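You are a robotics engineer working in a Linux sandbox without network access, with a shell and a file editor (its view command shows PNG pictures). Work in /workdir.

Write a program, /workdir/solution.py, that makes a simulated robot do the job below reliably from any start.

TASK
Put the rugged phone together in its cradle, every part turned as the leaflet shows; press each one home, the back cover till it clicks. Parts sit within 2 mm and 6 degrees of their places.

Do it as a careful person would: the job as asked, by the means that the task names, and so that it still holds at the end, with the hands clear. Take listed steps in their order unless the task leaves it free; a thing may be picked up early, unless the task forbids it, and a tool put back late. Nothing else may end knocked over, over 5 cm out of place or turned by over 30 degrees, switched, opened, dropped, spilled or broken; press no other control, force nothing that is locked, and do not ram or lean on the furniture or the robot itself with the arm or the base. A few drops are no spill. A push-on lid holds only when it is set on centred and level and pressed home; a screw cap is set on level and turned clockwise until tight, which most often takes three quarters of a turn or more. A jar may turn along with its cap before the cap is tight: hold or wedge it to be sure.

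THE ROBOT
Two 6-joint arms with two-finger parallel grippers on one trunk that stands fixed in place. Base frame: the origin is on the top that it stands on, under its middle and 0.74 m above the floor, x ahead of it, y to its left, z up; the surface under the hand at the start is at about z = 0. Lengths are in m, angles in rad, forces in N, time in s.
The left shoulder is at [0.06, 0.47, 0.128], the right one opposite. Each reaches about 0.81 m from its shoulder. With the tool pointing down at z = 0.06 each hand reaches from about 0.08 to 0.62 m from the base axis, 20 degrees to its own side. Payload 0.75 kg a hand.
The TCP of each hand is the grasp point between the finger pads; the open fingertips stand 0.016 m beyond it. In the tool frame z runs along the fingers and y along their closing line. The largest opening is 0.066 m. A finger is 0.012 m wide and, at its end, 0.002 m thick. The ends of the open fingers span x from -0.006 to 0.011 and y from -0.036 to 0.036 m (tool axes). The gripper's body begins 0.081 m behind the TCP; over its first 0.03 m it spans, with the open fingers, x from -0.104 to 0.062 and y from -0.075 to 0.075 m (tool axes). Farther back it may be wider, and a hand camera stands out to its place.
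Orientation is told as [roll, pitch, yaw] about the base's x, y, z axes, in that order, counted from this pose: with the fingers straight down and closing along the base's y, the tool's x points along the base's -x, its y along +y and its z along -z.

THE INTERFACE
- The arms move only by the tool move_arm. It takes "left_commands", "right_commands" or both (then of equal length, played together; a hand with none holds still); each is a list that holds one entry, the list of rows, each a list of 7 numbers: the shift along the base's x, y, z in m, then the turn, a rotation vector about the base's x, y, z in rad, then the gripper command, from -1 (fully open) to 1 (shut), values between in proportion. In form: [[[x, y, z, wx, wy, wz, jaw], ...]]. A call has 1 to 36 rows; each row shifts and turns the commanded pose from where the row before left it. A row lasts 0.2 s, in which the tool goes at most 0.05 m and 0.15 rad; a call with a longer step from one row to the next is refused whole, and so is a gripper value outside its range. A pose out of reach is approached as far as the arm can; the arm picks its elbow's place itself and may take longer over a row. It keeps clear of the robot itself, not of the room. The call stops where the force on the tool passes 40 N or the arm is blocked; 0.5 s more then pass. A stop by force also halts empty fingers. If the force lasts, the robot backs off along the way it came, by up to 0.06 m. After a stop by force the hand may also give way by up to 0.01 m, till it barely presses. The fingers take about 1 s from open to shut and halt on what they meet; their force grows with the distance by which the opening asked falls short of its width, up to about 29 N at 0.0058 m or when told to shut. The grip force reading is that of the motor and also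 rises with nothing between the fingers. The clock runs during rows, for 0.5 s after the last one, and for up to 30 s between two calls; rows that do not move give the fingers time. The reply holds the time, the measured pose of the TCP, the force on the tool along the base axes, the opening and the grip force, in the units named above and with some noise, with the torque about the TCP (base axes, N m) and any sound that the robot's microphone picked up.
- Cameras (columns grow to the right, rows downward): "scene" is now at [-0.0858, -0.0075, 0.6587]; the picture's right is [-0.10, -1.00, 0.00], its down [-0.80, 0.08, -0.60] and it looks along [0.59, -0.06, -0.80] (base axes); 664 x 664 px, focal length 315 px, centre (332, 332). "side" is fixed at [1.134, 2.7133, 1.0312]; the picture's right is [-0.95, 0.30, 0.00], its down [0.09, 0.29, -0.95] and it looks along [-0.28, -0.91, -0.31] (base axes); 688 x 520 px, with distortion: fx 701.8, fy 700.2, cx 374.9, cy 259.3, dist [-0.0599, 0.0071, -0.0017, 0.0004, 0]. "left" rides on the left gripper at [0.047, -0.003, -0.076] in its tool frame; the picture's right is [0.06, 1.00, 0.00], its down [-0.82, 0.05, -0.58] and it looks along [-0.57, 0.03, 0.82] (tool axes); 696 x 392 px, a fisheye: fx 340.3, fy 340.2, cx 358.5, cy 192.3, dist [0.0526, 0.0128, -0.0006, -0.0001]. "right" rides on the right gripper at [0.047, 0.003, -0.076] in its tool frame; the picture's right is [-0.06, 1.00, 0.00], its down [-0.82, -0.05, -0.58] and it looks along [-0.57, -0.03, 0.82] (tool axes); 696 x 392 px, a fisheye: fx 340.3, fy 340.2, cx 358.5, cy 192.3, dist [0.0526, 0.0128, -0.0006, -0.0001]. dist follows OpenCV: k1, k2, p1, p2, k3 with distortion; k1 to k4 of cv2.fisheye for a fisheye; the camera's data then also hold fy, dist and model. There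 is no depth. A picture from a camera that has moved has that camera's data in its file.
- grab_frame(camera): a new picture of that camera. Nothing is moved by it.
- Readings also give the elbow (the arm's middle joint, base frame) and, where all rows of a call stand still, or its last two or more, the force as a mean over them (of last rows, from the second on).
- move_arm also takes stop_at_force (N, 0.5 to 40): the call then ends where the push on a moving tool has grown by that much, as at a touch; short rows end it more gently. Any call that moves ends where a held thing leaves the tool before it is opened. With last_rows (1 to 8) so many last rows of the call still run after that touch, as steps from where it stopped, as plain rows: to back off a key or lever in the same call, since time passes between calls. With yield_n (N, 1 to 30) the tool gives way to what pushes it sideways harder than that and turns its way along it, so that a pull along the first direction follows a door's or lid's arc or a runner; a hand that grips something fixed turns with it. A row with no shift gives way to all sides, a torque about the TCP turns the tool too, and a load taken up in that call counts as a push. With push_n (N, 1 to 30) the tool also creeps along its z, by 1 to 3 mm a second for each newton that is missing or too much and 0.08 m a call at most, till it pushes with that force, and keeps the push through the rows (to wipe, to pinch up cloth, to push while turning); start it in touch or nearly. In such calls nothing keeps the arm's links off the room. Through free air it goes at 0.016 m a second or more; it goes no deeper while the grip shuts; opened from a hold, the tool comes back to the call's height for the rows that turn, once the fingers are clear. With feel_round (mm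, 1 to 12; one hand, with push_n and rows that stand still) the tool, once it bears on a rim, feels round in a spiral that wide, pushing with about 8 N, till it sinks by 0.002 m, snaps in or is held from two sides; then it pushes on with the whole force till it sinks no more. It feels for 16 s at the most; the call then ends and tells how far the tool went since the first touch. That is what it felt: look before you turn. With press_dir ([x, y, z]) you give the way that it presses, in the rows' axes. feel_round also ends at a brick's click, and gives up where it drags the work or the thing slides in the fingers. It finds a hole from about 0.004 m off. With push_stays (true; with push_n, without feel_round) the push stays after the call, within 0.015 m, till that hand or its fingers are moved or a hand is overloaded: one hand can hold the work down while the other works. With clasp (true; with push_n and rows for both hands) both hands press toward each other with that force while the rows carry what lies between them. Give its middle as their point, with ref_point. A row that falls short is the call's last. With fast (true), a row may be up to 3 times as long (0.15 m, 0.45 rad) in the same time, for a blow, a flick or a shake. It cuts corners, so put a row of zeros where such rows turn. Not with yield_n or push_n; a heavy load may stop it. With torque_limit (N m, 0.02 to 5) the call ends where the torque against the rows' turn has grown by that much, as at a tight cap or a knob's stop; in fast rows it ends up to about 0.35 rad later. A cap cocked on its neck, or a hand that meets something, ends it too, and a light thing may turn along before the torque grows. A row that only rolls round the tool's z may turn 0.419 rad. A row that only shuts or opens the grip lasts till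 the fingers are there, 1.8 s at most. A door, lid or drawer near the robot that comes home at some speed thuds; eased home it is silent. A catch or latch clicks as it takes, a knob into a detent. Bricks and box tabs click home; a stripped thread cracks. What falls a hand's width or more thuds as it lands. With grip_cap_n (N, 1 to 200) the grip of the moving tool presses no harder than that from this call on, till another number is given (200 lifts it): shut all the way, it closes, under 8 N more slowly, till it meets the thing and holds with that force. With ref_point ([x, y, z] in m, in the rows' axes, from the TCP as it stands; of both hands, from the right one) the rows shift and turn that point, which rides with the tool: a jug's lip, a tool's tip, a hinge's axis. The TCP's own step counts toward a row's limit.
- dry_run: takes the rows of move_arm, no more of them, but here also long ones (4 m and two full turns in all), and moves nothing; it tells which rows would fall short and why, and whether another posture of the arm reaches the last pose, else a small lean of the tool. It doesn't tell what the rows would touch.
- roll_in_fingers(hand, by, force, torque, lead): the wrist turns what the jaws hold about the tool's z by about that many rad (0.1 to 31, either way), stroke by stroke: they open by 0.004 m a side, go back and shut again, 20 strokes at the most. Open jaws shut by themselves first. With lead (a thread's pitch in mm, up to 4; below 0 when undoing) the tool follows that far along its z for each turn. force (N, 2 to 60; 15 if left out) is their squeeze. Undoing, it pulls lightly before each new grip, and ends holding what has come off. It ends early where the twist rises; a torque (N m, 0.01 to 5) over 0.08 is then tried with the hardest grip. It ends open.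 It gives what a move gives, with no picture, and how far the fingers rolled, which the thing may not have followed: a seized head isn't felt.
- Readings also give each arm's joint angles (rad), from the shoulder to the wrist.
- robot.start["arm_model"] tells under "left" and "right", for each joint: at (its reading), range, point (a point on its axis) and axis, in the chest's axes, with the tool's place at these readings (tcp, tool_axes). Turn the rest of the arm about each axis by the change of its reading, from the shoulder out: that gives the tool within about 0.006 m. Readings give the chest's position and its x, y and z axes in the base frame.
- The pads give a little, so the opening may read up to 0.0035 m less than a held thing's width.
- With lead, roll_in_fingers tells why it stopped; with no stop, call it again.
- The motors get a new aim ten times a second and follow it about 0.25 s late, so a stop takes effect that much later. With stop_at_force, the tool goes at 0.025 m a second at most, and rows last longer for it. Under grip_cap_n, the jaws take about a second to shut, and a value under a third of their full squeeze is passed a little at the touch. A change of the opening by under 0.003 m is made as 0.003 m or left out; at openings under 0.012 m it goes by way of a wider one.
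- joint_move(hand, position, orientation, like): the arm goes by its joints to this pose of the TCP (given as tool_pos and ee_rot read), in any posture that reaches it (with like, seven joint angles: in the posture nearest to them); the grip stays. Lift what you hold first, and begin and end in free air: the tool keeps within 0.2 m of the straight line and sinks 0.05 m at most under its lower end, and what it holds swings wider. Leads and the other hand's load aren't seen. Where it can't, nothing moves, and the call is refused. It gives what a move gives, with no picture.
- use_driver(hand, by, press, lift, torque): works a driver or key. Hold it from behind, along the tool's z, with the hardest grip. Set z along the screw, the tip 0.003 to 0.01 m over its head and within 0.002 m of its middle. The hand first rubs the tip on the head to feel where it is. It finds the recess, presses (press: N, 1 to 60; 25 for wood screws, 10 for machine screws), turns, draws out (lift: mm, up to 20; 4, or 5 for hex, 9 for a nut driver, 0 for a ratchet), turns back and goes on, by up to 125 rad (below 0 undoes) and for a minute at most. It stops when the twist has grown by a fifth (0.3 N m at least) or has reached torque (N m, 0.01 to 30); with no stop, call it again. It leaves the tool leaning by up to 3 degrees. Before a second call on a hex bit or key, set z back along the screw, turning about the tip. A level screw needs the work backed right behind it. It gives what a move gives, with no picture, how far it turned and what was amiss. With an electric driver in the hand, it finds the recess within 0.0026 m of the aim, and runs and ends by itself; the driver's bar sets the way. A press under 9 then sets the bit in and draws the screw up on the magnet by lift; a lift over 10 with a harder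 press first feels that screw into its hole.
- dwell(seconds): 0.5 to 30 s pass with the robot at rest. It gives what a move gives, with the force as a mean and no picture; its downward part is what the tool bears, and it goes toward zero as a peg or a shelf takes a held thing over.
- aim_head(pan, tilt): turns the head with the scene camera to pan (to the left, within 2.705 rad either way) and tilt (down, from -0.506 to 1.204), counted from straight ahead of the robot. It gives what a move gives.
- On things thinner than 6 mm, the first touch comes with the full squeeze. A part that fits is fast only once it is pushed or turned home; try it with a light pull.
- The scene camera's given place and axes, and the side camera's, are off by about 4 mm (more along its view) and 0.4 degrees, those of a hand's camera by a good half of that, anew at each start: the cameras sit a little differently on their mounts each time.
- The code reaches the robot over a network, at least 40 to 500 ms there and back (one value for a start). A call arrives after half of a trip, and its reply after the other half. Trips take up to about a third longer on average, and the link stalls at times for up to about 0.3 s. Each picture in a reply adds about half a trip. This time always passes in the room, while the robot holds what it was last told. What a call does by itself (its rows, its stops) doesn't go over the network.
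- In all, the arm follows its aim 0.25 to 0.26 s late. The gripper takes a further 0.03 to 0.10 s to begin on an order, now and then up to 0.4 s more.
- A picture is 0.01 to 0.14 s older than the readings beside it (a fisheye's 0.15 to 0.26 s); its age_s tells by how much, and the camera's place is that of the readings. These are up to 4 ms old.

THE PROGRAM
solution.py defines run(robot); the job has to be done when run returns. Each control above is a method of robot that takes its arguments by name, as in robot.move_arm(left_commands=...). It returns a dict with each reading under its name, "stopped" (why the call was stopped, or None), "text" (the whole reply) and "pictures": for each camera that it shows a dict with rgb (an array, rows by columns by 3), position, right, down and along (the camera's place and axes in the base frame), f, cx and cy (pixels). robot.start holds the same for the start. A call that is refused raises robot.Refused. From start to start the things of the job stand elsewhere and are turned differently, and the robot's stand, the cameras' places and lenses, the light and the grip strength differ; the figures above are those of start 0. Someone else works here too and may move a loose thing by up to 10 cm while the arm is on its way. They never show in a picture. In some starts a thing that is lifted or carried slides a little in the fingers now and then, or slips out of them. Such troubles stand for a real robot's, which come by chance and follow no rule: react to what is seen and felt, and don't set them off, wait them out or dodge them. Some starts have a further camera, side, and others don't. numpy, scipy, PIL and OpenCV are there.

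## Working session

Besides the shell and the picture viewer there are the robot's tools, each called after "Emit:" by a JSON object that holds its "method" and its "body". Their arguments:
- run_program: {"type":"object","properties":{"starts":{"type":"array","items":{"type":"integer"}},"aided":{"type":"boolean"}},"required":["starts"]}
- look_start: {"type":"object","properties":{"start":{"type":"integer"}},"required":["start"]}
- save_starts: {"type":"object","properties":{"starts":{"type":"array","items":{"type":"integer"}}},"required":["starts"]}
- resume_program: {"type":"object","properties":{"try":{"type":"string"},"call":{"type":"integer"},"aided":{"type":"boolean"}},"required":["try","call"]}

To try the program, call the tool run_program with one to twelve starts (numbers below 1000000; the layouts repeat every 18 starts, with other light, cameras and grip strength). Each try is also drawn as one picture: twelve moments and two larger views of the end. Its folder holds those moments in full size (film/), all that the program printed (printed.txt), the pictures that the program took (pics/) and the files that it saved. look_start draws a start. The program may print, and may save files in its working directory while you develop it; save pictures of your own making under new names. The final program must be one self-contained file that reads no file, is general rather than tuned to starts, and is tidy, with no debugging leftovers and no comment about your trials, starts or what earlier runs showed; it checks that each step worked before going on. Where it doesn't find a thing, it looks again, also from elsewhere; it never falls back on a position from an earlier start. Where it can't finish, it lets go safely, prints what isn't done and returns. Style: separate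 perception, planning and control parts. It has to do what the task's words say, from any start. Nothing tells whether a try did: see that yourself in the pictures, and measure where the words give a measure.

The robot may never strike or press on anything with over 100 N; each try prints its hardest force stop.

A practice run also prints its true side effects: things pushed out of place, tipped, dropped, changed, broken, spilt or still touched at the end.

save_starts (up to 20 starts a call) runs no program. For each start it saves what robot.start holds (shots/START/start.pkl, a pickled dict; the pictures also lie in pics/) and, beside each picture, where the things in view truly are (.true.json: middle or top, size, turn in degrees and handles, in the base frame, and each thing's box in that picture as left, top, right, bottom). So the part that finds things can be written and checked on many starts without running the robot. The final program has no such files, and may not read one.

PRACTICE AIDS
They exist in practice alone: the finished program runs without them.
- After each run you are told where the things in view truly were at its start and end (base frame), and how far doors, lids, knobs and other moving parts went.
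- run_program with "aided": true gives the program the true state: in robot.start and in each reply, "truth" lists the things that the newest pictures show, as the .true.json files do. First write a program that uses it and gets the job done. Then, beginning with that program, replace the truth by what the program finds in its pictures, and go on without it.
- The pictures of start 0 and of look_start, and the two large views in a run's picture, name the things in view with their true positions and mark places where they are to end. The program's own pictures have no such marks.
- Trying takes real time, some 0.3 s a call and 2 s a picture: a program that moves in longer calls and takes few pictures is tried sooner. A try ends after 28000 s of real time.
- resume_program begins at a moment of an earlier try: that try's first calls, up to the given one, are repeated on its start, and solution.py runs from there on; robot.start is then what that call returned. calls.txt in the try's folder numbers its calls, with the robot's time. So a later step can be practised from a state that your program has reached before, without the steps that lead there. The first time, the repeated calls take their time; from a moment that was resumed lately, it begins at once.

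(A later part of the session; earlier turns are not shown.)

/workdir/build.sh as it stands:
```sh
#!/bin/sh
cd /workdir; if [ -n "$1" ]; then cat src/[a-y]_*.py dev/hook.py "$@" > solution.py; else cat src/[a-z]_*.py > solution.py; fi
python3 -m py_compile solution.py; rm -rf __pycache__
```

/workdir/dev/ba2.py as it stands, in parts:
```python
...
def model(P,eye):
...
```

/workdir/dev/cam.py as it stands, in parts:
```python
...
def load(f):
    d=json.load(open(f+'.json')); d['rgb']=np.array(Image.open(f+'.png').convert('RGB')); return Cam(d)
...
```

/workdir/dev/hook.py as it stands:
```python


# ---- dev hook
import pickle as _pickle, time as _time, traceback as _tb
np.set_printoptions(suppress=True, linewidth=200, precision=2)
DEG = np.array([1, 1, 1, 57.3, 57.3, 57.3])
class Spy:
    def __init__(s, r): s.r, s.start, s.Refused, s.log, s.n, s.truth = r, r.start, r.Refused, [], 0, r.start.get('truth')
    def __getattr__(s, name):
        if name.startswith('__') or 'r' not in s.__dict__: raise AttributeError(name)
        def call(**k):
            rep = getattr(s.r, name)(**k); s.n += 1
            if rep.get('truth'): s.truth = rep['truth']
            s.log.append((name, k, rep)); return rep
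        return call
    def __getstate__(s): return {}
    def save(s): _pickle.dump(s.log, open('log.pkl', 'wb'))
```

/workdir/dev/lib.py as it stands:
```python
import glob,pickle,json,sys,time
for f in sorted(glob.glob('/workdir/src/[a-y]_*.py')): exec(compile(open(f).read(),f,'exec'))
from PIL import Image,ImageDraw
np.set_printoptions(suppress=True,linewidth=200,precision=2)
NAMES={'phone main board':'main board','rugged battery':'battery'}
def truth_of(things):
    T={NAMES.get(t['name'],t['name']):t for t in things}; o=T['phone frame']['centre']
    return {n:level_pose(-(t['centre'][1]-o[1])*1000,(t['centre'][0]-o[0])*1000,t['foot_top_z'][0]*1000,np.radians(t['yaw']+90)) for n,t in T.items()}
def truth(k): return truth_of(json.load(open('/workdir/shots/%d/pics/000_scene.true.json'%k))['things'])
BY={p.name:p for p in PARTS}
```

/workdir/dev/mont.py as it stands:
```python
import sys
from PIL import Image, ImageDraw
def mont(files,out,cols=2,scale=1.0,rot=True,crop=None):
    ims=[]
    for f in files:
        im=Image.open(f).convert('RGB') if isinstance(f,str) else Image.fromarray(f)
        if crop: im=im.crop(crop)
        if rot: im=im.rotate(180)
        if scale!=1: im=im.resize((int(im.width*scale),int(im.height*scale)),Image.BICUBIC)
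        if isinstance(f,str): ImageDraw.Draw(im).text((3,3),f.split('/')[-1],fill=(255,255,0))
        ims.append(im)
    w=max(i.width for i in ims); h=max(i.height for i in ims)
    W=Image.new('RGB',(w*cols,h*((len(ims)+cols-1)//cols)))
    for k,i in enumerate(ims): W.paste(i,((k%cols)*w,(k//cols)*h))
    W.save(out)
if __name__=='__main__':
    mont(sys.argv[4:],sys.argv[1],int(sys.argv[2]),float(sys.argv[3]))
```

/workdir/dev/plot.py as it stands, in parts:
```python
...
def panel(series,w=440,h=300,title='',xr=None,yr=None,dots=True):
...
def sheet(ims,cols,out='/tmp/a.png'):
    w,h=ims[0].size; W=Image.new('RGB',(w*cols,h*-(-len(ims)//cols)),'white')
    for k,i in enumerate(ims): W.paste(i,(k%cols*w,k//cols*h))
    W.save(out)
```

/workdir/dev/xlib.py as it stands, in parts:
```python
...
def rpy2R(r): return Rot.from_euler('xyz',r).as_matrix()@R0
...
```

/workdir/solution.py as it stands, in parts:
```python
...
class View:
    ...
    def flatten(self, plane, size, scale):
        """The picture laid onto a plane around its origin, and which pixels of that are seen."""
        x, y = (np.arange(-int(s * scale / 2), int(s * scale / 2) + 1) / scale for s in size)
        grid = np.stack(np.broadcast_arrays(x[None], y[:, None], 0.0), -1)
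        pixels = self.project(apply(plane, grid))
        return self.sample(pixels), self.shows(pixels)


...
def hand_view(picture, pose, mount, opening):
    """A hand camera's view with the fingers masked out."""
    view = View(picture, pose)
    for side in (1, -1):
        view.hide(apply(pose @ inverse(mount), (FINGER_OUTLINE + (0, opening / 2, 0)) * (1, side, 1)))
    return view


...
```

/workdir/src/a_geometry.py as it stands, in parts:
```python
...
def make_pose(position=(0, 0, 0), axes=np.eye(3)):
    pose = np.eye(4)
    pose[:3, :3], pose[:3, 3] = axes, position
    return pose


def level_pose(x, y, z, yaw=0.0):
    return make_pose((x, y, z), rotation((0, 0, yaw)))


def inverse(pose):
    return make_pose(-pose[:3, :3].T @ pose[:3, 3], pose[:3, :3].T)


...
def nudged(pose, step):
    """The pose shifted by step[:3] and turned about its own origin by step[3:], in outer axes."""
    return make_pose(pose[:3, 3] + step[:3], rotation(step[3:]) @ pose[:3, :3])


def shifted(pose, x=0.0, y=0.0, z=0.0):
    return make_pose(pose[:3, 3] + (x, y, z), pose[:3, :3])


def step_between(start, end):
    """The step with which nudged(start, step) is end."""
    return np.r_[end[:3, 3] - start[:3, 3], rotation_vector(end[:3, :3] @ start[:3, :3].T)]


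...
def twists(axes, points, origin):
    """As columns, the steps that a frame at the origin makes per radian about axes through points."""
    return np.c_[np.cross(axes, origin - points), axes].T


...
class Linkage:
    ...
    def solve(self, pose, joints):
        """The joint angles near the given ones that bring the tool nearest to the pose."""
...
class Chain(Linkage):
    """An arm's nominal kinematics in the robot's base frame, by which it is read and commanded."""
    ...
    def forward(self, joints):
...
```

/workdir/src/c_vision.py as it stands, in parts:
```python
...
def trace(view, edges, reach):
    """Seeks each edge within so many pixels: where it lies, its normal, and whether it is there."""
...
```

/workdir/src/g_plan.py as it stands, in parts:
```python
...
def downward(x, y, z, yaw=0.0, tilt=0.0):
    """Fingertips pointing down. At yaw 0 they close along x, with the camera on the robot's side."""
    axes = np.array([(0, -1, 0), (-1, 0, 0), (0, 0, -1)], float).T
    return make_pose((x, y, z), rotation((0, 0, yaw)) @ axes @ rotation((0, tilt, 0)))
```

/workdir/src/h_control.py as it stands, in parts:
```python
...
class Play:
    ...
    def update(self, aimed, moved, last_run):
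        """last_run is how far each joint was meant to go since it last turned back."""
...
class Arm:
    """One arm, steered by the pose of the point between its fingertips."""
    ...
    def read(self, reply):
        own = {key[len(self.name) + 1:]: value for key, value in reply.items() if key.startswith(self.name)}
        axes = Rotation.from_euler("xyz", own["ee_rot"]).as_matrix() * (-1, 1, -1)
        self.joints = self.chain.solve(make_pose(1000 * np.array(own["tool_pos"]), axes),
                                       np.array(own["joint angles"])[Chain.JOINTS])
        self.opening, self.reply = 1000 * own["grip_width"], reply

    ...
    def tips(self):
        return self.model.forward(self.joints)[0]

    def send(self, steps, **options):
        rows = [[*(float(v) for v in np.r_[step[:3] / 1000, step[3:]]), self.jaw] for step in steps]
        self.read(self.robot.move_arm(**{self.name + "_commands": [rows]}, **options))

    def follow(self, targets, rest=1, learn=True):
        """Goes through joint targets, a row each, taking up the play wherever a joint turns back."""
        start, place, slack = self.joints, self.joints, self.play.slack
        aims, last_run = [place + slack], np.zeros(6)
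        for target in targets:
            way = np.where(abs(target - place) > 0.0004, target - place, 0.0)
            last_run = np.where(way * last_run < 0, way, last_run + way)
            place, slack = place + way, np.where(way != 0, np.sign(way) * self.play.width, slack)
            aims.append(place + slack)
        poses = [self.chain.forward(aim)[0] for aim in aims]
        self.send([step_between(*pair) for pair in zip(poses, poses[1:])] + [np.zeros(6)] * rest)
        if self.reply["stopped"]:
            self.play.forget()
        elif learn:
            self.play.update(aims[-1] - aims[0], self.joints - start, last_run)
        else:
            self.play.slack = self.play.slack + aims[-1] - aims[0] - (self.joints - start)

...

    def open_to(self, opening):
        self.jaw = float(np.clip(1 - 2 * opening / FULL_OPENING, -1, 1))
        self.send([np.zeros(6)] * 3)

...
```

View /tmp/a.png

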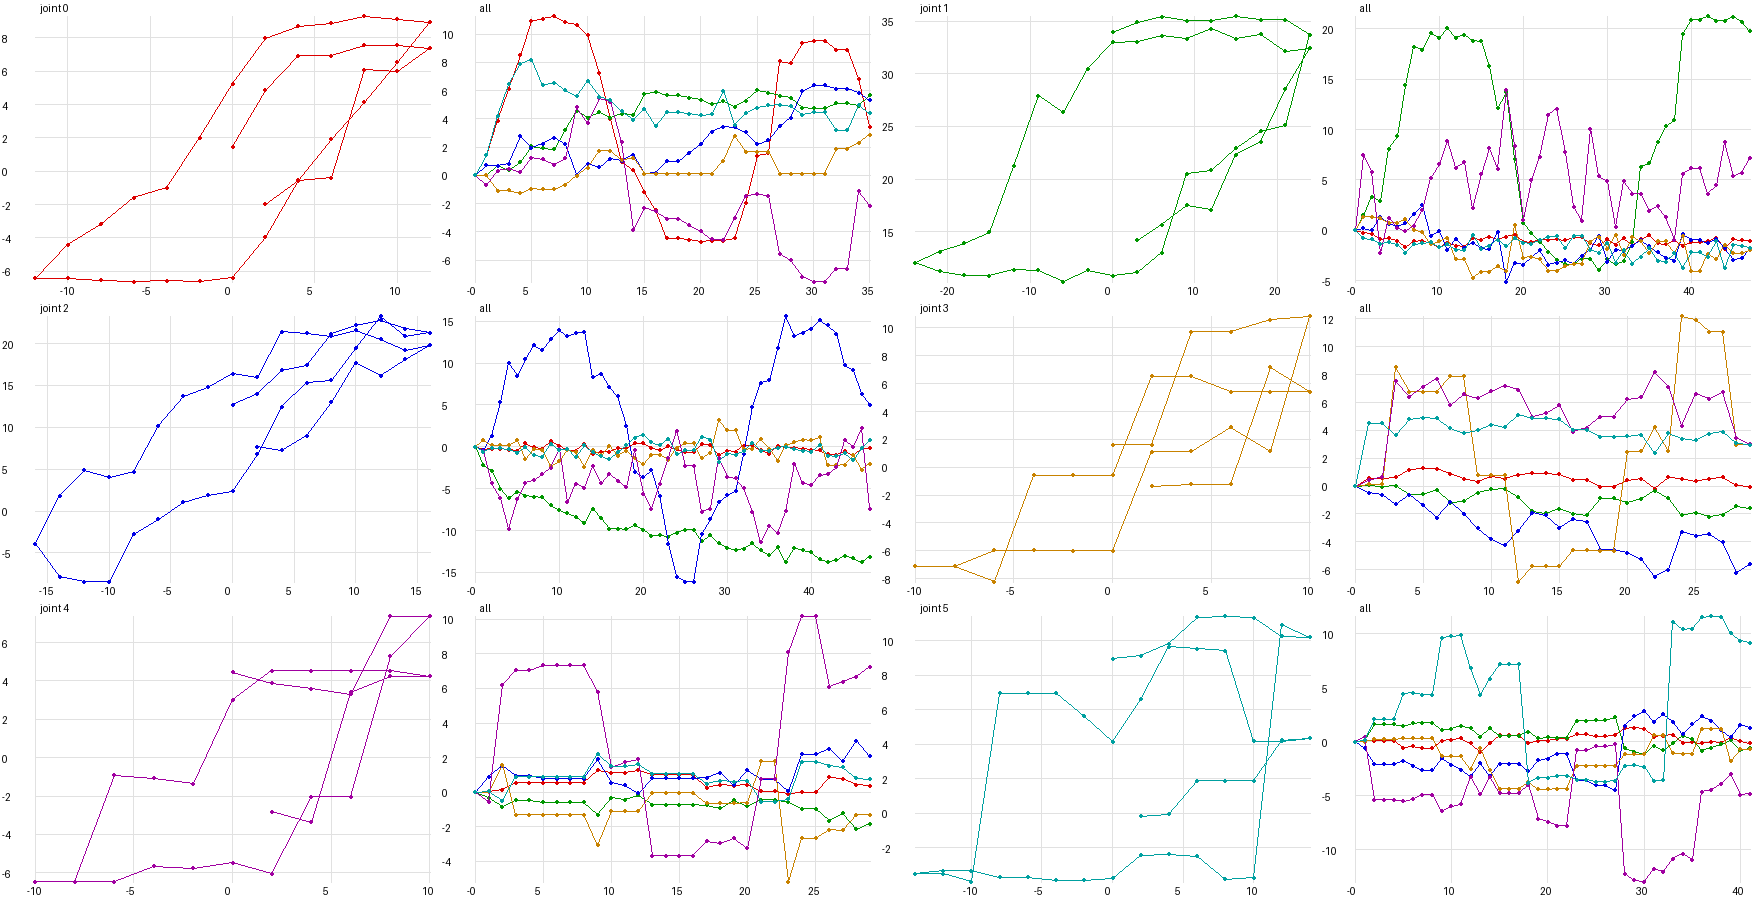

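```bash
cd /workdir && cat > dev/x3.py <<'E'
def run(robot):
    robot = Spy(robot); out = []
    try:
        a = Arm(robot, 'left', np.eye(4))
        def home():
            a.read(robot.joint_move(hand='left', position=[0.31, 0.08, 0.16], orientation=[0, 0, 0]))
            a.send([np.array([0, 0, -5., 0, 0, 0])] * 6)
        def go(tag, rows, **k):
            a.send([np.r_[r, np.zeros(6 - len(r))] for r in rows], **k); out.append((tag, a.joints, a.chain.forward(a.joints)[0][:3, 3], a.reply['time']))
        home()
        for d in (0.02, 0.1, 0.3, 1.0):
            for k in range(16): go('alt%g' % d, [(0, 0, d * (-1) ** k)])
        for k in range(16): go('zero1', [(0, 0, 1), (0, 0, -1)])
        for k in range(16): go('zero1rest', [(0, 0, 1), (0, 0, -1), (0,), (0,), (0,)])
        for d, n in ((0.1, 1), (0.3, 1), (1, 1), (3, 1), (0.2, 15), (1, 3)):
            home()
            for k in range(20): go('down%gx%d' % (d, n), [(0, 0, -d)] * n)
        home()
        for k in range(20): go('downstop', [(0, 0, -3)], stop_at_force=30)
        home()
        for k in range(20): go('downyield', [(0, 0, -3)], yield_n=25)
    except Exception: print(_tb.format_exc())
    _pickle.dump(out, open('out.pkl', 'wb')); robot.save()
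E
./build.sh dev/x3.py
cat > dev/an10.py <<'E'
import pickle,sys
from plot import *
o=pickle.load(open(sys.argv[1]+'/out.pkl','rb')); ims=[]
for tag in dict.fromkeys(r[0] for r in o):
    q=np.array([r[1] for r in o if r[0]==tag])*1000; p=np.array([r[2] for r in o if r[0]==tag]); n=np.arange(len(q)); t=[r[3] for r in o if r[0]==tag]
    f=(lambda v:v-np.polyval(np.polyfit(n,v,2),n)) if tag.startswith('down') else (lambda v:v-v.mean())
    ims.append(panel([(n,f(q[:,k])) for k in range(6)],300,220,title=tag+' dt%.1f'%np.diff(t).mean(),yr=(-8,8))); ims.append(panel([(n,f(p[:,k])) for k in range(3)],300,220,title='xyz',yr=(-2,2)))
sheet(ims,6)
E
```

```text
(no output)
```

Emit:
{"method": "run_program", "body": {"starts": [0], "aided": true}}

```text
start 0: the program ran to its end; ended at 353 s after 274 calls; force stops 0; side effects: none; picture: runs/010_start0/film.png
truly, at the start (base frame, m): phone main board middle [0.43, 0.185, 0.02], turned -82.0 degrees; earpiece middle [0.295, 0.245, 0.021], turned -15.0 degrees; earphone socket middle [0.27, -0.14, 0.021], turned -76.0 degrees; loudspeaker middle [0.34, -0.13, 0.021], turned -20.0 degrees; coin motor middle [0.43, -0.075, 0.021], turned -90.0 degrees; rugged battery middle [0.44, -0.005, 0.021], turned -85.0 degrees; shield can middle [0.455, 0.115, 0.02], turned -100.0 degrees; card reader middle [0.43, 0.065, 0.02], turned -78.0 degrees; storage module middle [0.45, 0.245, 0.02], turned -10.0 degrees; main camera middle [0.33, 0.17, 0.022], turned -75.0 degrees; wide camera middle [0.37, 0.235, 0.022], turned -102.0 degrees; front camera middle [0.265, 0.18, 0.021], turned -70.0 degrees; charging board middle [0.435, -0.135, 0.021], turned -100.0 degrees; back cover middle [0.332, -0.258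, 0.02], turned -179.0 degrees; phone frame middle [0.31, 0.02, 0.014], turned -90.0 degrees; phone work board middle [0.355, 0.02, 0.009], turned -90.0 degrees
truly, at the end (base frame, m): phone main board middle [0.43, 0.185, 0.02], turned -82.0 degrees; earpiece middle [0.295, 0.245, 0.021], turned -15.0 degrees; earphone socket middle [0.27, -0.14, 0.021], turned -76.0 degrees; loudspeaker middle [0.34, -0.13, 0.021], turned -20.0 degrees; coin motor middle [0.43, -0.075, 0.021], turned -90.0 degrees; rugged battery middle [0.44, -0.005, 0.021], turned -85.0 degrees; shield can middle [0.455, 0.115, 0.02], turned -100.0 degrees; card reader middle [0.43, 0.065, 0.02], turned -78.0 degrees; storage module middle [0.45, 0.245, 0.02], turned -10.0 degrees; main camera middle [0.33, 0.17, 0.022], turned -75.0 degrees; wide camera middle [0.37, 0.235, 0.022], turned -102.0 degrees; front camera middle [0.265, 0.18, 0.021], turned -70.0 degrees; charging board middle [0.435, -0.135, 0.021], turned -100.0 degrees; back cover middle [0.332, -0.258, 0.02], turned -179.0 degrees; phone frame middle [0.31, 0.02, 0.014], turned -90.0 degrees; phone work board middle [0.355, 0.02, 0.009], turned -90.0 degrees
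```

```bash
cd /workdir/dev && python3 an10.py ../runs/010_start0
```

```text
(no output)
```

View /tmp/a.png

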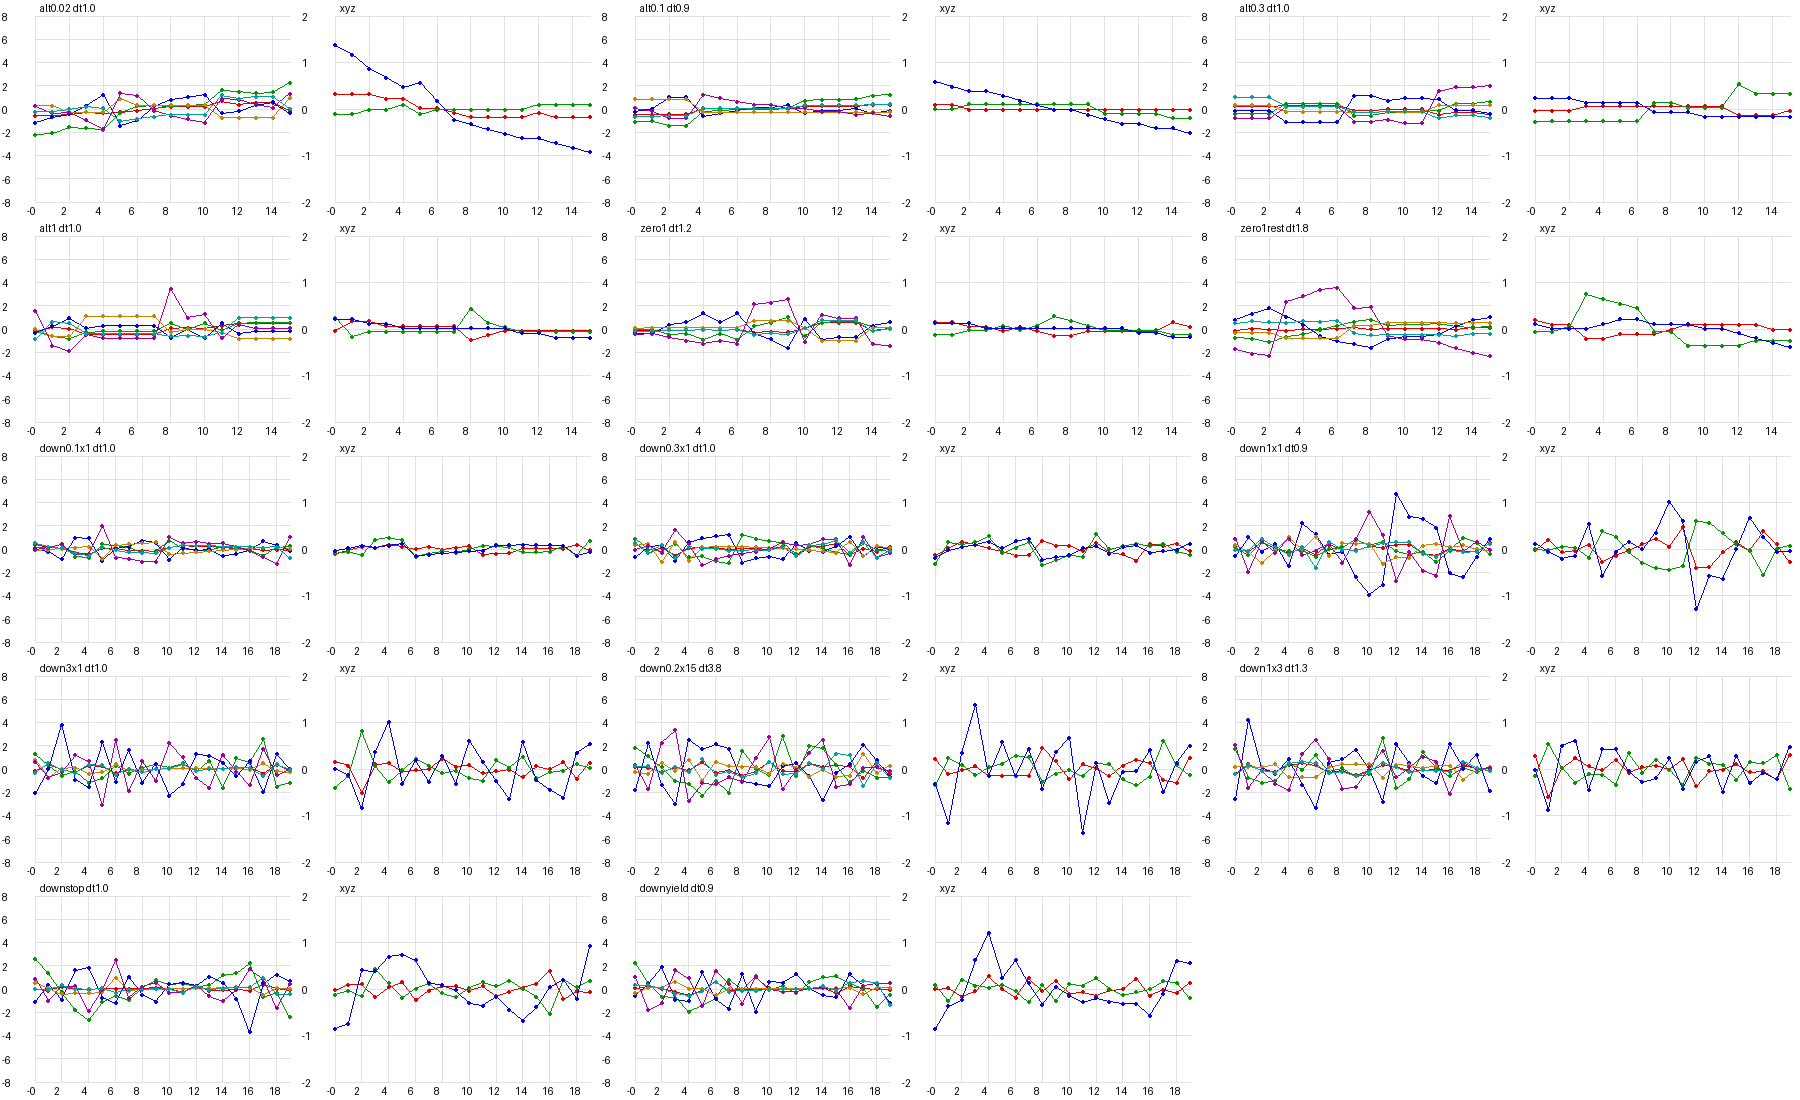

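```bash
cd /workdir && python3 - <<'E'
s=open('src/h_control.py').read()
old=s[s.index("    def follow("):s.index("    def open_to(")]
new='''    def follow(self, targets, rest=1):
        """Goes through joint targets, a row each, taking up the play wherever a joint turns back."""
        start, place, slack = self.joints, self.joints, self.play.slack
        aims, last_run = [place + slack], np.zeros(6)
        for target in targets:
            way = np.where(abs(target - place) > 0.002, target - place, 0.0)
            last_run = np.where(way * last_run < 0, way, last_run + way)
            place, slack = place + way, np.where(way != 0, np.sign(way) * self.play.width, slack)
            aims.append(place + slack)
        poses = [self.chain.forward(aim)[0] for aim in aims]
        self.send([step_between(*pair) for pair in zip(poses, poses[1:])] + [np.zeros(6)] * rest)
        self.play.update(aims[-1] - aims[0], self.joints - start, last_run)

    def move(self, *waypoints, pace=25.0, rest=1):
        """Goes in straight lines through the poses, by up to so many millimetres a row."""
        start, joints, targets = self.tips, self.joints, []
        for end in waypoints:
            step = step_between(start, end)
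            count = int(1.5 * max(np.linalg.norm(step[:3]), 250 * np.linalg.norm(step[3:])) / pace) + 2
            for phase in np.arange(1, count + 1) / count:
                joints = self.model.solve(nudged(start, step * phase ** 2 * (3 - 2 * phase)), joints)
                targets.append(joints)
            start = end
        for batch in np.array_split(targets, len(targets) // 32 + 1):
            self.follow(batch, rest)

    def miss(self, target):
        return step_between(self.tips, target)

    def shift(self, way):
        """A small step without turning, which the arm makes most evenly. It takes up the waist's play."""
        start = self.joints
        tool, axes, points = self.chain.forward(start)
        slopes = twists(axes, points, tool[:3, 3])
        step = np.r_[tool[:3, :3] @ self.tips[:3, :3].T @ way, 0, 0, 0]
        wanted = np.linalg.solve(slopes, step)
        sideways = twists(axes, points, points[4])[:3, 0]
        if abs(wanted[0]) > 0.0004:
            step[:3] += sideways * 0.8 * (np.sign(wanted[0]) * self.play.width[0] - self.play.slack[0])
        self.send([step / 2] * 2)
        self.play.update(np.linalg.solve(slopes, step), self.joints - start, wanted)

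    def glide(self, target, within=0.4):
        """Sinks to a pose in ever shorter steps, steering sideways on the way."""
        for _ in range(14):
            miss = self.miss(target)[:3]
            if miss[2] > -within:
                break
            self.shift(np.r_[0.8 * miss[:2], max(-5.0, 0.45 * miss[2] - 0.3)])
            self.trace.append(self.miss(target))
        return self.miss(target)

'''
open('src/h_control.py','w').write(s.replace(old,new))
E
cat > dev/x4.py <<'E'
def run(robot):
    robot = Spy(robot); out = []
    try:
        base = inverse(level_pose(310, 20, 0, -np.pi / 2))
        arms = [Arm(robot, n, base) for n in ('left', 'right')]
        for a, s in zip(arms, (-1, 1)): a.move(downward(s * 330, 0, 180))
        for a, s in zip(arms, (-1, 1)):
            for x, y, yaw in [(72, 25, 0), (46, -19, 0), (160, 120, .3), (54, 16, -1.57), (220, -20, -1.2), (73, -24, 0), (40, 115, .2), (0, 0, 1.57), (72, -10, 0), (45, 0, 0)]:
                T = downward(s * x, y, 60, s * yaw); a.move(shifted(T, z=30)); a.move(shifted(T, z=14), pace=8); a.trace = [a.miss(T)]
                a.glide(T); out.append(a.trace); a.move(shifted(T, z=30))
            a.move(downward(s * 330, 0, 180))
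    except Exception: print(_tb.format_exc())
    _pickle.dump(out, open('out.pkl', 'wb')); robot.save()
E
./build.sh dev/x4.py
cat > dev/an11.py <<'E'
import pickle,sys
from plot import *
o=pickle.load(open(sys.argv[1]+'/out.pkl','rb')); ims=[]
for t in o:
    t=np.array(t); ims.append(panel([(t[:,2],t[:,0]),(t[:,2],t[:,1]),(t[:,2],t[:,3]*57,4),(t[:,2],t[:,4]*57,5),(t[:,2],t[:,5]*57,7)],300,200,xr=(-18,2),yr=(-3,3)))
sheet(ims,5); E=np.array([t[-1] for t in o]); print(E.std(0),abs(E).max(0),np.mean([len(t) for t in o]))
E
```

```text
(no output)
```

Emit:
{"method": "run_program", "body": {"starts": [0], "aided": true}}

```text
start 0: the program ran to its end; ended at 305 s after 183 calls; force stops 0; side effects: none; picture: runs/011_start0/film.png
truly, at the start (base frame, m): phone main board middle [0.43, 0.185, 0.02], turned -82.0 degrees; earpiece middle [0.295, 0.245, 0.021], turned -15.0 degrees; earphone socket middle [0.27, -0.14, 0.021], turned -76.0 degrees; loudspeaker middle [0.34, -0.13, 0.021], turned -20.0 degrees; coin motor middle [0.43, -0.075, 0.021], turned -90.0 degrees; rugged battery middle [0.44, -0.005, 0.021], turned -85.0 degrees; shield can middle [0.455, 0.115, 0.02], turned -100.0 degrees; card reader middle [0.43, 0.065, 0.02], turned -78.0 degrees; storage module middle [0.45, 0.245, 0.02], turned -10.0 degrees; main camera middle [0.33, 0.17, 0.022], turned -75.0 degrees; wide camera middle [0.37, 0.235, 0.022], turned -102.0 degrees; front camera middle [0.265, 0.18, 0.021], turned -70.0 degrees; charging board middle [0.435, -0.135, 0.021], turned -100.0 degrees; back cover middle [0.332, -0.258, 0.02], turned -179.0 degrees; phone frame middle [0.31, 0.02, 0.014], turned -90.0 degrees; phone work board middle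 [0.355, 0.02, 0.009], turned -90.0 degrees
truly, at the end (base frame, m): phone main board middle [0.43, 0.185, 0.02], turned -82.0 degrees; earpiece middle [0.295, 0.245, 0.021], turned -15.0 degrees; earphone socket middle [0.27, -0.14, 0.021], turned -76.0 degrees; loudspeaker middle [0.34, -0.13, 0.021], turned -20.0 degrees; coin motor middle [0.43, -0.075, 0.021], turned -90.0 degrees; rugged battery middle [0.44, -0.005, 0.021], turned -85.0 degrees; shield can middle [0.455, 0.115, 0.02], turned -100.0 degrees; card reader middle [0.43, 0.065, 0.02], turned -78.0 degrees; storage module middle [0.45, 0.245, 0.02], turned -10.0 degrees; main camera middle [0.33, 0.17, 0.022], turned -75.0 degrees; wide camera middle [0.37, 0.235, 0.022], turned -102.0 degrees; front camera middle [0.265, 0.18, 0.021], turned -70.0 degrees; charging board middle [0.435, -0.135, 0.021], turned -100.0 degrees; back cover middle [0.332, -0.258, 0.02], turned -179.0 degrees; yellow small plug middle [0.256, 0.401, 0.009], turned 90.0 degrees; blue flat plug middle [0.263, 0.439, 0.009], turned 90.0 degrees
```

```bash
cd /workdir/dev && python3 an11.py ../runs/011_start0
```

```text
[0.49448357 0.46925858 2.00986056 0.00705599 0.01025786 0.00546198] [1.25782301 1.59385322 8.95990218 0.01395775 0.01803208 0.01199573] 6.95
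```

View /tmp/a.png

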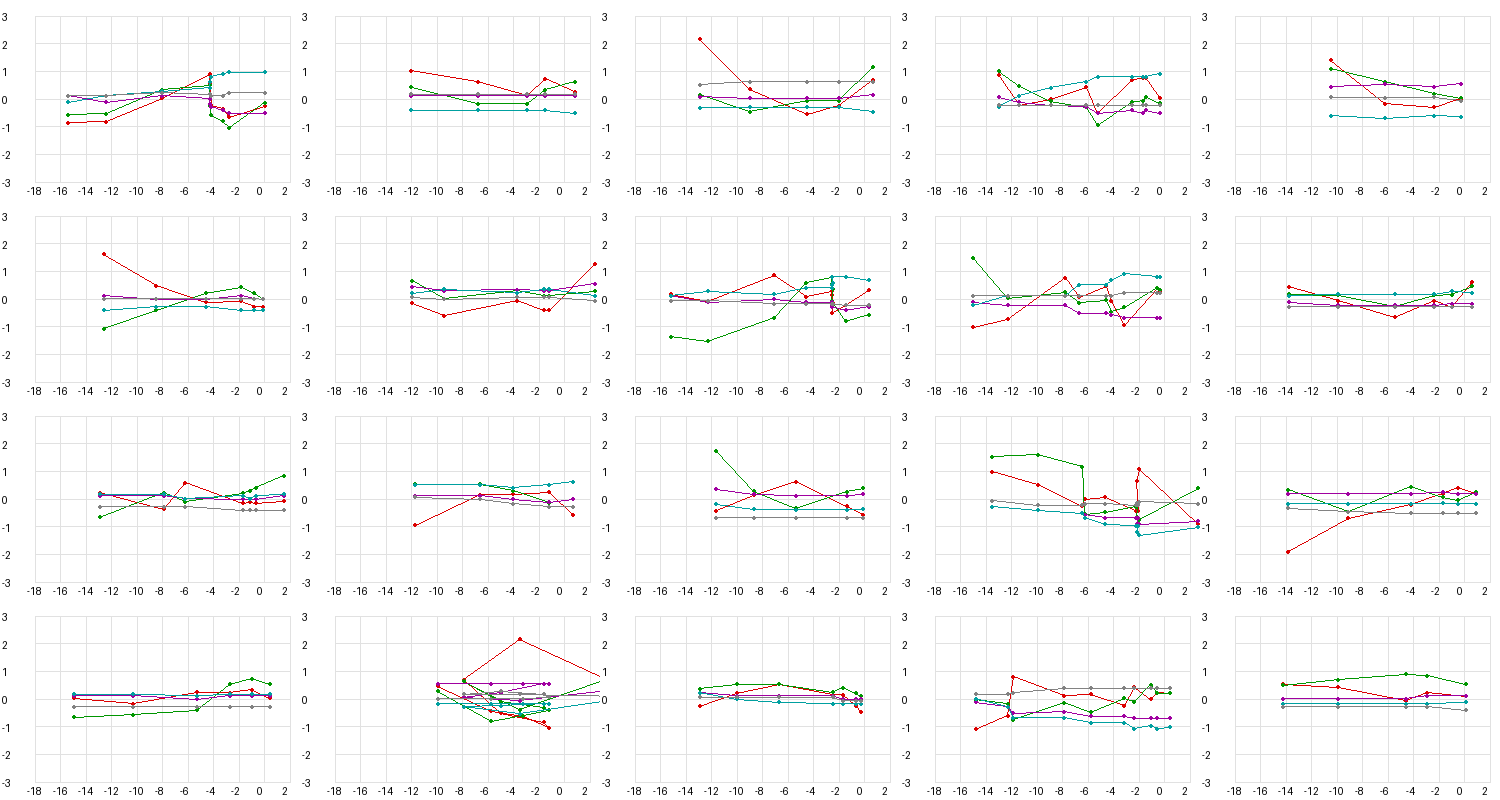

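```bash
cd /workdir/dev && cat > an12.py <<'E'
from lib import *
from xlib import rpy2R
np.set_printoptions(suppress=True,linewidth=220,formatter={'float':lambda v:'%6.1f'%v})
def series(run,k=0):
    st=pickle.load(open('../shots/%d/start.pkl'%k,'rb')); L=pickle.load(open(run+'/log.pkl','rb')); out=[]
    CH={h:Chain(st['arm_model'][h],np.array(st['chest position'])) for h in('left','right')}
    tool=lambda l,h: make_pose(1000*np.array(l[h+'_tool_pos']),rpy2R(l[h+'_ee_rot']))
    C={h:tool(st,h) for h in CH}; QC={h:CH[h].rest for h in CH}
    for name,kw,rep in L:
        if name!='move_arm': continue
        h='left' if 'left_commands' in kw else 'right'; rows=np.array(kw[h+'_commands'][0])
        for r in rows: C[h]=nudged(C[h],r[:6]*[1000,1000,1000,1,1,1])
        q=CH[h].solve(tool(rep,h),np.array(rep[h+'_joint angles'])[Chain.JOINTS]); qc=CH[h].solve(C[h],q)
        out.append((h,len(rows),qc,q,C[h].copy(),tool(rep,h),rep,kw))
    return out
if __name__=='__main__':
  S=series(sys.argv[1])
  for a in sys.argv[2:]:
    i0,i1=map(int,a.split('-'))
    for i in range(i0,i1):
        h,n,qc,q,C,T,rep,kw=S[i]; p=S[i-1]
        print(i,h[0],'%2d'%n,'dC',(C-p[4])[:3,3],'dT',(T-p[5])[:3,3],'dq',(q-p[3])[[0,1,2,4]]*1000,'lag',(qc-q)*1000,'F',rep[h+'_force'])
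    print()
E
python3 an12.py ../runs/011_start0 3-26 146-160
```

```text
3 l  4 dC [   1.7    3.2    1.3] dT [   1.9   -1.1   -4.6] dq [  -3.6    1.5   13.4  -29.1] lag [  -5.8   -8.8   -9.2    6.1    1.7   -7.1] F [2.7, -4.4, -0.4]
4 l  2 dC [  -0.5    0.7   -5.0] dT [  -0.1    0.1   -3.0] dq [   0.4   -1.3   12.5  -16.8] lag [  -6.3   -5.7   -7.5    7.0    2.4   -8.0] F [2.1, -3.6, 0.4]
5 l  2 dC [  -0.4    0.7   -5.0] dT [  -0.8    0.9   -4.4] dq [  -1.9    0.5   14.6  -15.1] lag [  -4.6   -3.9   -8.3    1.8    1.5   -2.7] F [1.8, -3.5, 0.3]
6 l  2 dC [   0.5    0.1   -3.9] dT [  -0.2    0.9   -3.7] dq [  -0.6   -0.7   14.1  -16.2] lag [  -4.9    1.4  -16.3    2.2    7.0   -4.2] F [2.0, -2.6, -0.6]
7 l  2 dC [   0.4   -0.7   -2.2] dT [   0.7   -0.3    0.0] dq [  -0.8   -1.1    1.8   -5.7] lag [  -3.8    7.5  -18.6    2.2    8.1   -3.1] F [1.4, -2.9, -0.1]
8 l  2 dC [  -2.0   -1.7   -2.2] dT [   0.3   -0.7   -0.1] dq [   0.3    0.2    0.1   -3.9] lag [   1.5   10.4  -15.9    2.0    6.2    1.3] F [2.1, -1.5, 0.9]
9 l  2 dC [  -0.6    0.0   -2.2] dT [   0.2   -0.1   -0.9] dq [  -0.0   -0.2    3.5   -6.1] lag [   2.6   11.6  -13.4    2.4    5.3    2.2] F [0.9, -0.1, 0.6]
10 l  2 dC [  -0.6    0.3   -1.8] dT [   0.2   -0.3   -0.5] dq [   0.5    0.4    1.1   -3.5] lag [   2.9   11.1   -8.2    3.4    2.5    4.2] F [0.6, -0.6, 1.7]
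11 l  2 dC [  -0.8    0.5   -1.5] dT [  -0.9    0.4   -2.8] dq [   1.0    0.3    9.3   -9.7] lag [   2.6    9.6  -10.0    3.4    5.9    3.9] F [1.2, -0.8, 0.9]
12 l  4 dC [   4.2   -4.7   44.8] dT [   2.0   -2.7   34.9] dq [  -0.1  -17.9  -92.1  116.3] lag [   2.7   -6.0  -18.3   -0.0    3.3    1.0] F [0.4, 1.4, -1.3]
13 l  6 dC [ -48.7  -19.5  -10.4] dT [ -46.7  -21.7   -8.3] dq [ 110.3   -4.9   36.3  -11.3] lag [   2.3   -8.3   -7.8    1.9    4.7    3.5] F [3.1, -4.1, -0.1]
14 l  5 dC [   0.3   -0.6  -25.8] dT [   0.3   -0.7  -14.6] dq [   0.6   16.0   24.7  -41.2] lag [   1.8   15.6   -8.0    2.8    1.7    4.8] F [1.2, 0.5, 1.3]
15 l  2 dC [   0.3   -0.8   -5.0] dT [   0.6   -0.4   -5.2] dq [  -0.7    7.5    5.9  -13.4] lag [   2.7   16.3   -9.9    2.8    2.9    5.7] F [0.4, 0.3, 1.4]
16 l  2 dC [  -0.1   -0.5   -3.4] dT [   0.0   -0.5   -3.9] dq [   0.5    5.6    4.5  -10.1] lag [   2.9   15.6  -10.7    2.8    4.4    5.9] F [0.3, 0.3, 2.0]
17 l  2 dC [  -0.1   -0.1   -1.6] dT [  -0.5    0.6   -1.4] dq [   0.3   -1.0    6.6   -5.6] lag [   3.0   18.5  -14.6    2.8    5.5    6.0] F [0.2, -0.4, 1.4]
18 l  2 dC [   0.3   -0.6   -1.0] dT [  -0.3   -0.5   -2.3] dq [   1.5    4.6    0.5   -3.4] lag [   1.6   17.0  -17.0    3.9    7.6    4.2] F [-0.6, 0.1, 0.9]
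19 l  4 dC [   5.6   -2.7   46.8] dT [   1.5   -3.2   31.7] dq [   0.8  -33.3  -56.0   68.2] lag [  -8.2   -8.1  -27.7    8.0   16.2    2.9] F [-0.1, 0.1, -1.9]
20 l 13 dC [ 138.3  117.2  -13.5] dT [ 136.8  116.3   -2.2] dq [-392.2   26.6  -35.4   34.9] lag [   0.9   15.0  -27.1  -13.2    6.9    2.6] F [-3.0, 1.6, -0.7]
21 l  5 dC [  -4.0    0.6  -19.3] dT [   1.0    1.8  -15.8] dq [   4.9    7.0   42.9  -58.8] lag [   9.3   13.1  -11.7  -13.2    2.6   11.2] F [1.1, 0.2, 1.4]
22 l  2 dC [   0.1   -1.7   -5.0] dT [   0.6   -1.8   -3.9] dq [   2.4    8.5   -0.5   -9.0] lag [   9.6   13.5   -8.7  -12.9    0.2   13.6] F [1.2, -0.2, 1.1]
23 l  2 dC [  -0.4   -0.3   -4.4] dT [  -0.4   -0.9   -4.5] dq [   2.0    5.4    6.8  -12.2] lag [   8.5   12.3   -7.2  -12.9   -0.1   12.7] F [0.8, -1.0, 1.2]
24 l  2 dC [   1.7    2.7   -2.3] dT [   0.0    0.3   -2.5] dq [  -0.5    2.0    5.4   -7.4] lag [   2.4   11.7   -6.8  -13.0    0.0    6.7] F [-0.3, 0.1, 1.3]
25 l  2 dC [  -0.0    0.2   -1.2] dT [  -1.2    0.9   -2.7] dq [   0.4    0.3    9.1   -5.8] lag [   1.8   12.2  -12.9  -12.2    2.1    5.8] F [1.0, -0.5, 1.9]

146 r  2 dC [  -4.4    3.5   -2.9] dT [  -0.2   -0.2   -2.5] dq [   0.0   -9.9   27.9  -18.0] lag [   6.9   19.2  -83.4  -11.5   47.3    6.3] F [4.6, 6.3, 0.3]
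147 r  2 dC [  -0.8    0.8   -1.8] dT [  -0.2   -0.4   -2.0] dq [  -0.2   -9.5   25.3  -15.8] lag [   9.0   23.3  -92.2  -11.5   51.9    7.6] F [-0.3, 0.3, -0.1]
148 r  2 dC [  -0.3    0.8   -0.9] dT [  -0.1    0.2    0.4] dq [   0.3    1.8   -4.9    3.0] lag [  10.0   27.2  -95.6  -11.5   51.5    6.6] F [3.1, 2.9, -0.9]
149 r  2 dC [  -0.2    0.7   -1.0] dT [  -0.3    0.3    3.4] dq [   2.0   -5.9    0.2    1.1] lag [   9.0   36.5  -99.0   -7.7   50.2    4.1] F [-2.5, -3.6, 0.3]
150 r  2 dC [  -0.3    0.6   -2.6] dT [  -0.8    1.2    2.9] dq [   3.0    5.0  -19.5   12.2] lag [   7.0   27.2  -62.2   -5.8   25.1    4.2] F [-4.0, -4.8, -0.9]
151 r  2 dC [   4.0   -3.4   -3.9] dT [   1.0    1.4   -4.4] dq [  -0.2    1.8   11.3  -17.9] lag [  -1.9   12.1  -34.3   -6.9   17.1   -4.7] F [0.9, 1.8, 1.6]
152 r  2 dC [   0.0   -2.0   -1.9] dT [  -1.8   -2.4  -12.5] dq [  -0.1   -8.1   57.7  -31.2] lag [  -4.0   -4.9  -36.6   -6.4   17.9   -4.5] F [5.8, 7.5, 0.1]
153 r  5 dC [  -0.2   -1.9   37.9] dT [   0.2   -1.9   50.6] dq [  -0.8    5.2 -181.4  140.9] lag [  -3.2   62.3 -126.3   -7.8   65.3   -6.6] F [-3.3, -4.1, -0.9]
154 r 23 dC [-121.5   47.2  -12.8] dT [-115.2   44.8  -22.4] dq [ 206.4 -179.6  420.7 -185.9] lag [  14.8  -34.3   27.7  -26.8  -27.4    4.9] F [2.6, 4.0, -0.5]
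155 r  4 dC [  -2.0    0.2   -5.2] dT [  -2.3    0.1   -6.3] dq [  10.9  -35.0   85.5  -75.5] lag [  15.5  -37.2   29.9  -29.5  -31.3   15.5] F [4.7, 6.8, 1.0]
156 r  2 dC [   0.3    0.2   -5.0] dT [  -0.2    0.4   -2.9] dq [   0.6   -2.8   14.9  -16.5] lag [  14.5  -31.8   26.9  -29.6  -29.3   15.0] F [3.8, 5.1, 1.1]
157 r  2 dC [   4.3   -2.1   -4.8] dT [   0.0    0.3   -3.3] dq [  -0.1    0.4   10.2  -12.4] lag [   5.9  -31.0   30.4  -30.2  -32.1    6.9] F [2.7, 6.2, 0.7]
158 r  2 dC [   0.9   -0.7   -3.3] dT [   0.3   -0.4   -4.2] dq [  -1.0   -0.7   15.4  -15.5] lag [   4.9  -30.2   26.0  -30.6  -27.6    6.2] F [2.4, 6.1, 0.6]
159 r  2 dC [   0.3   -0.2   -1.4] dT [  -0.2    0.0   -0.8] dq [   1.0   -1.1    4.7   -4.5] lag [   3.4  -28.7   25.3  -28.9  -27.5    6.7] F [4.1, 5.6, 0.2]
```

```bash
cd /workdir/dev && cat > an13.py <<'E'
from an12 import *
from plot import *
st=pickle.load(open('../shots/0/start.pkl','rb')); ch=Chain(st['arm_model']['left'],np.array(st['chest position']))
L=pickle.load(open('../runs/009_start0/log.pkl','rb'))[1:]; o=pickle.load(open('../runs/009_start0/out.pkl','rb'))
X=[];Y=[]
for (name,kw,rep),r in zip(L,o):
    q=np.array(rep['left_joint angles'])[Chain.JOINTS]; T,ax,pt=ch.forward(q); J=twists(ax,pt,T[:3,3]); J[:3]/=1000
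    Y.append(J.T@np.r_[rep['left_force'],rep['left_ft_torque']]); X.append((r[1]-r[2])*1000)
X=np.array(X);Y=np.array(Y)
sheet([panel([(X[:,j],Y[:,j],j)],dots='only',title='joint %d'%j) for j in range(6)],3)
print(L[1][2]['text'])
E
python3 an13.py
```

```text
time: 3.4
left_tool_pos: [0.3101, 0.0822, 0.0754]
left_ee_rot: [0.009, 0.005, -0.005]
left_force: [0.2, -0.4, 1.0]
left_mean force: [0.63, -0.32, 1.16]
left_ft_torque: [0.0, 0.05, -0.02]
left_grip_width: 0.066
left_finger_force: 0.0
left_joint angles: [0.998, 0.436, 0.0, 1.473, 0.0, 1.243, 0.993]
left_elbow: [0.158, 0.318, 0.375]
right_tool_pos: [0.3365, -0.1033, 0.2146]
right_ee_rot: [-0.016, 0.012, 0.01]
right_force: [0.7, 1.9, 0.7]
right_mean force: [0.84, 0.78, 0.49]
right_ft_torque: [-0.01, 0.02, 0.01]
right_grip_width: 0.066
right_finger_force: 0.0
right_joint angles: [0.925, 0.372, 0.0, 1.103, 0.002, 1.686, 0.913]
right_elbow: [0.1592, -0.3391, 0.3859]
left joints allow a turn about the tool's z of: [4.014, -1.92]
chest position: [0.0001, 0.0001, 0.1282]
chest axes: [[1.0, 0.0, 0.0], [0.0, 1.0, 0.0], [0.0, 0.0, 1.0]]
head pan, tilt: [-0.099, 0.93]
```

View /tmp/a.png

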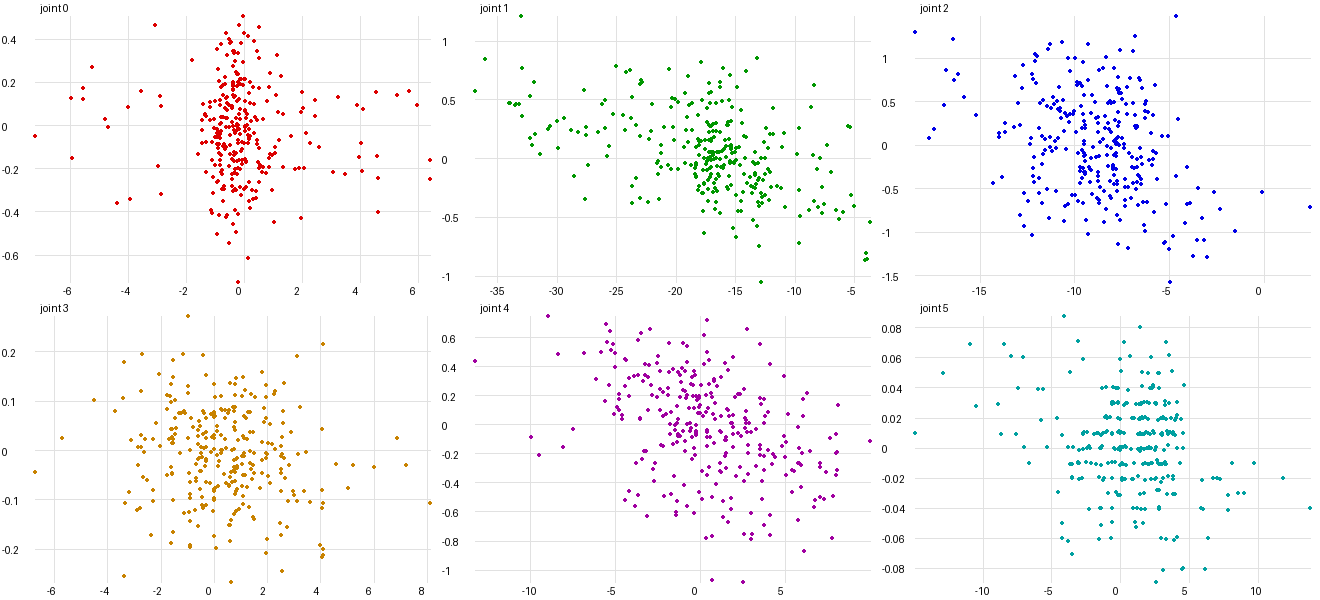

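```bash
cd /workdir
cd dev && cat > t4.py <<'E'
from lib import *
from mont import mont
o=pickle.load(open('../runs/008_start0/out.pkl','rb'))
VS=[hand_view(p,T,m,66) for p,T,m in o['views']]
ims=[]
for i in (0,5,6,7,8,14,15,16,17):
    im,seen=VS[i].flatten(level_pose(0,45,20),(760,380),.75); ims.append((im*np.where(seen,1,.3)[...,None]).astype(np.uint8)[::-1])
mont(ims,'/tmp/a.png',3,1,rot=False)
E
python3 t4.py
```

```text
(no output)
```

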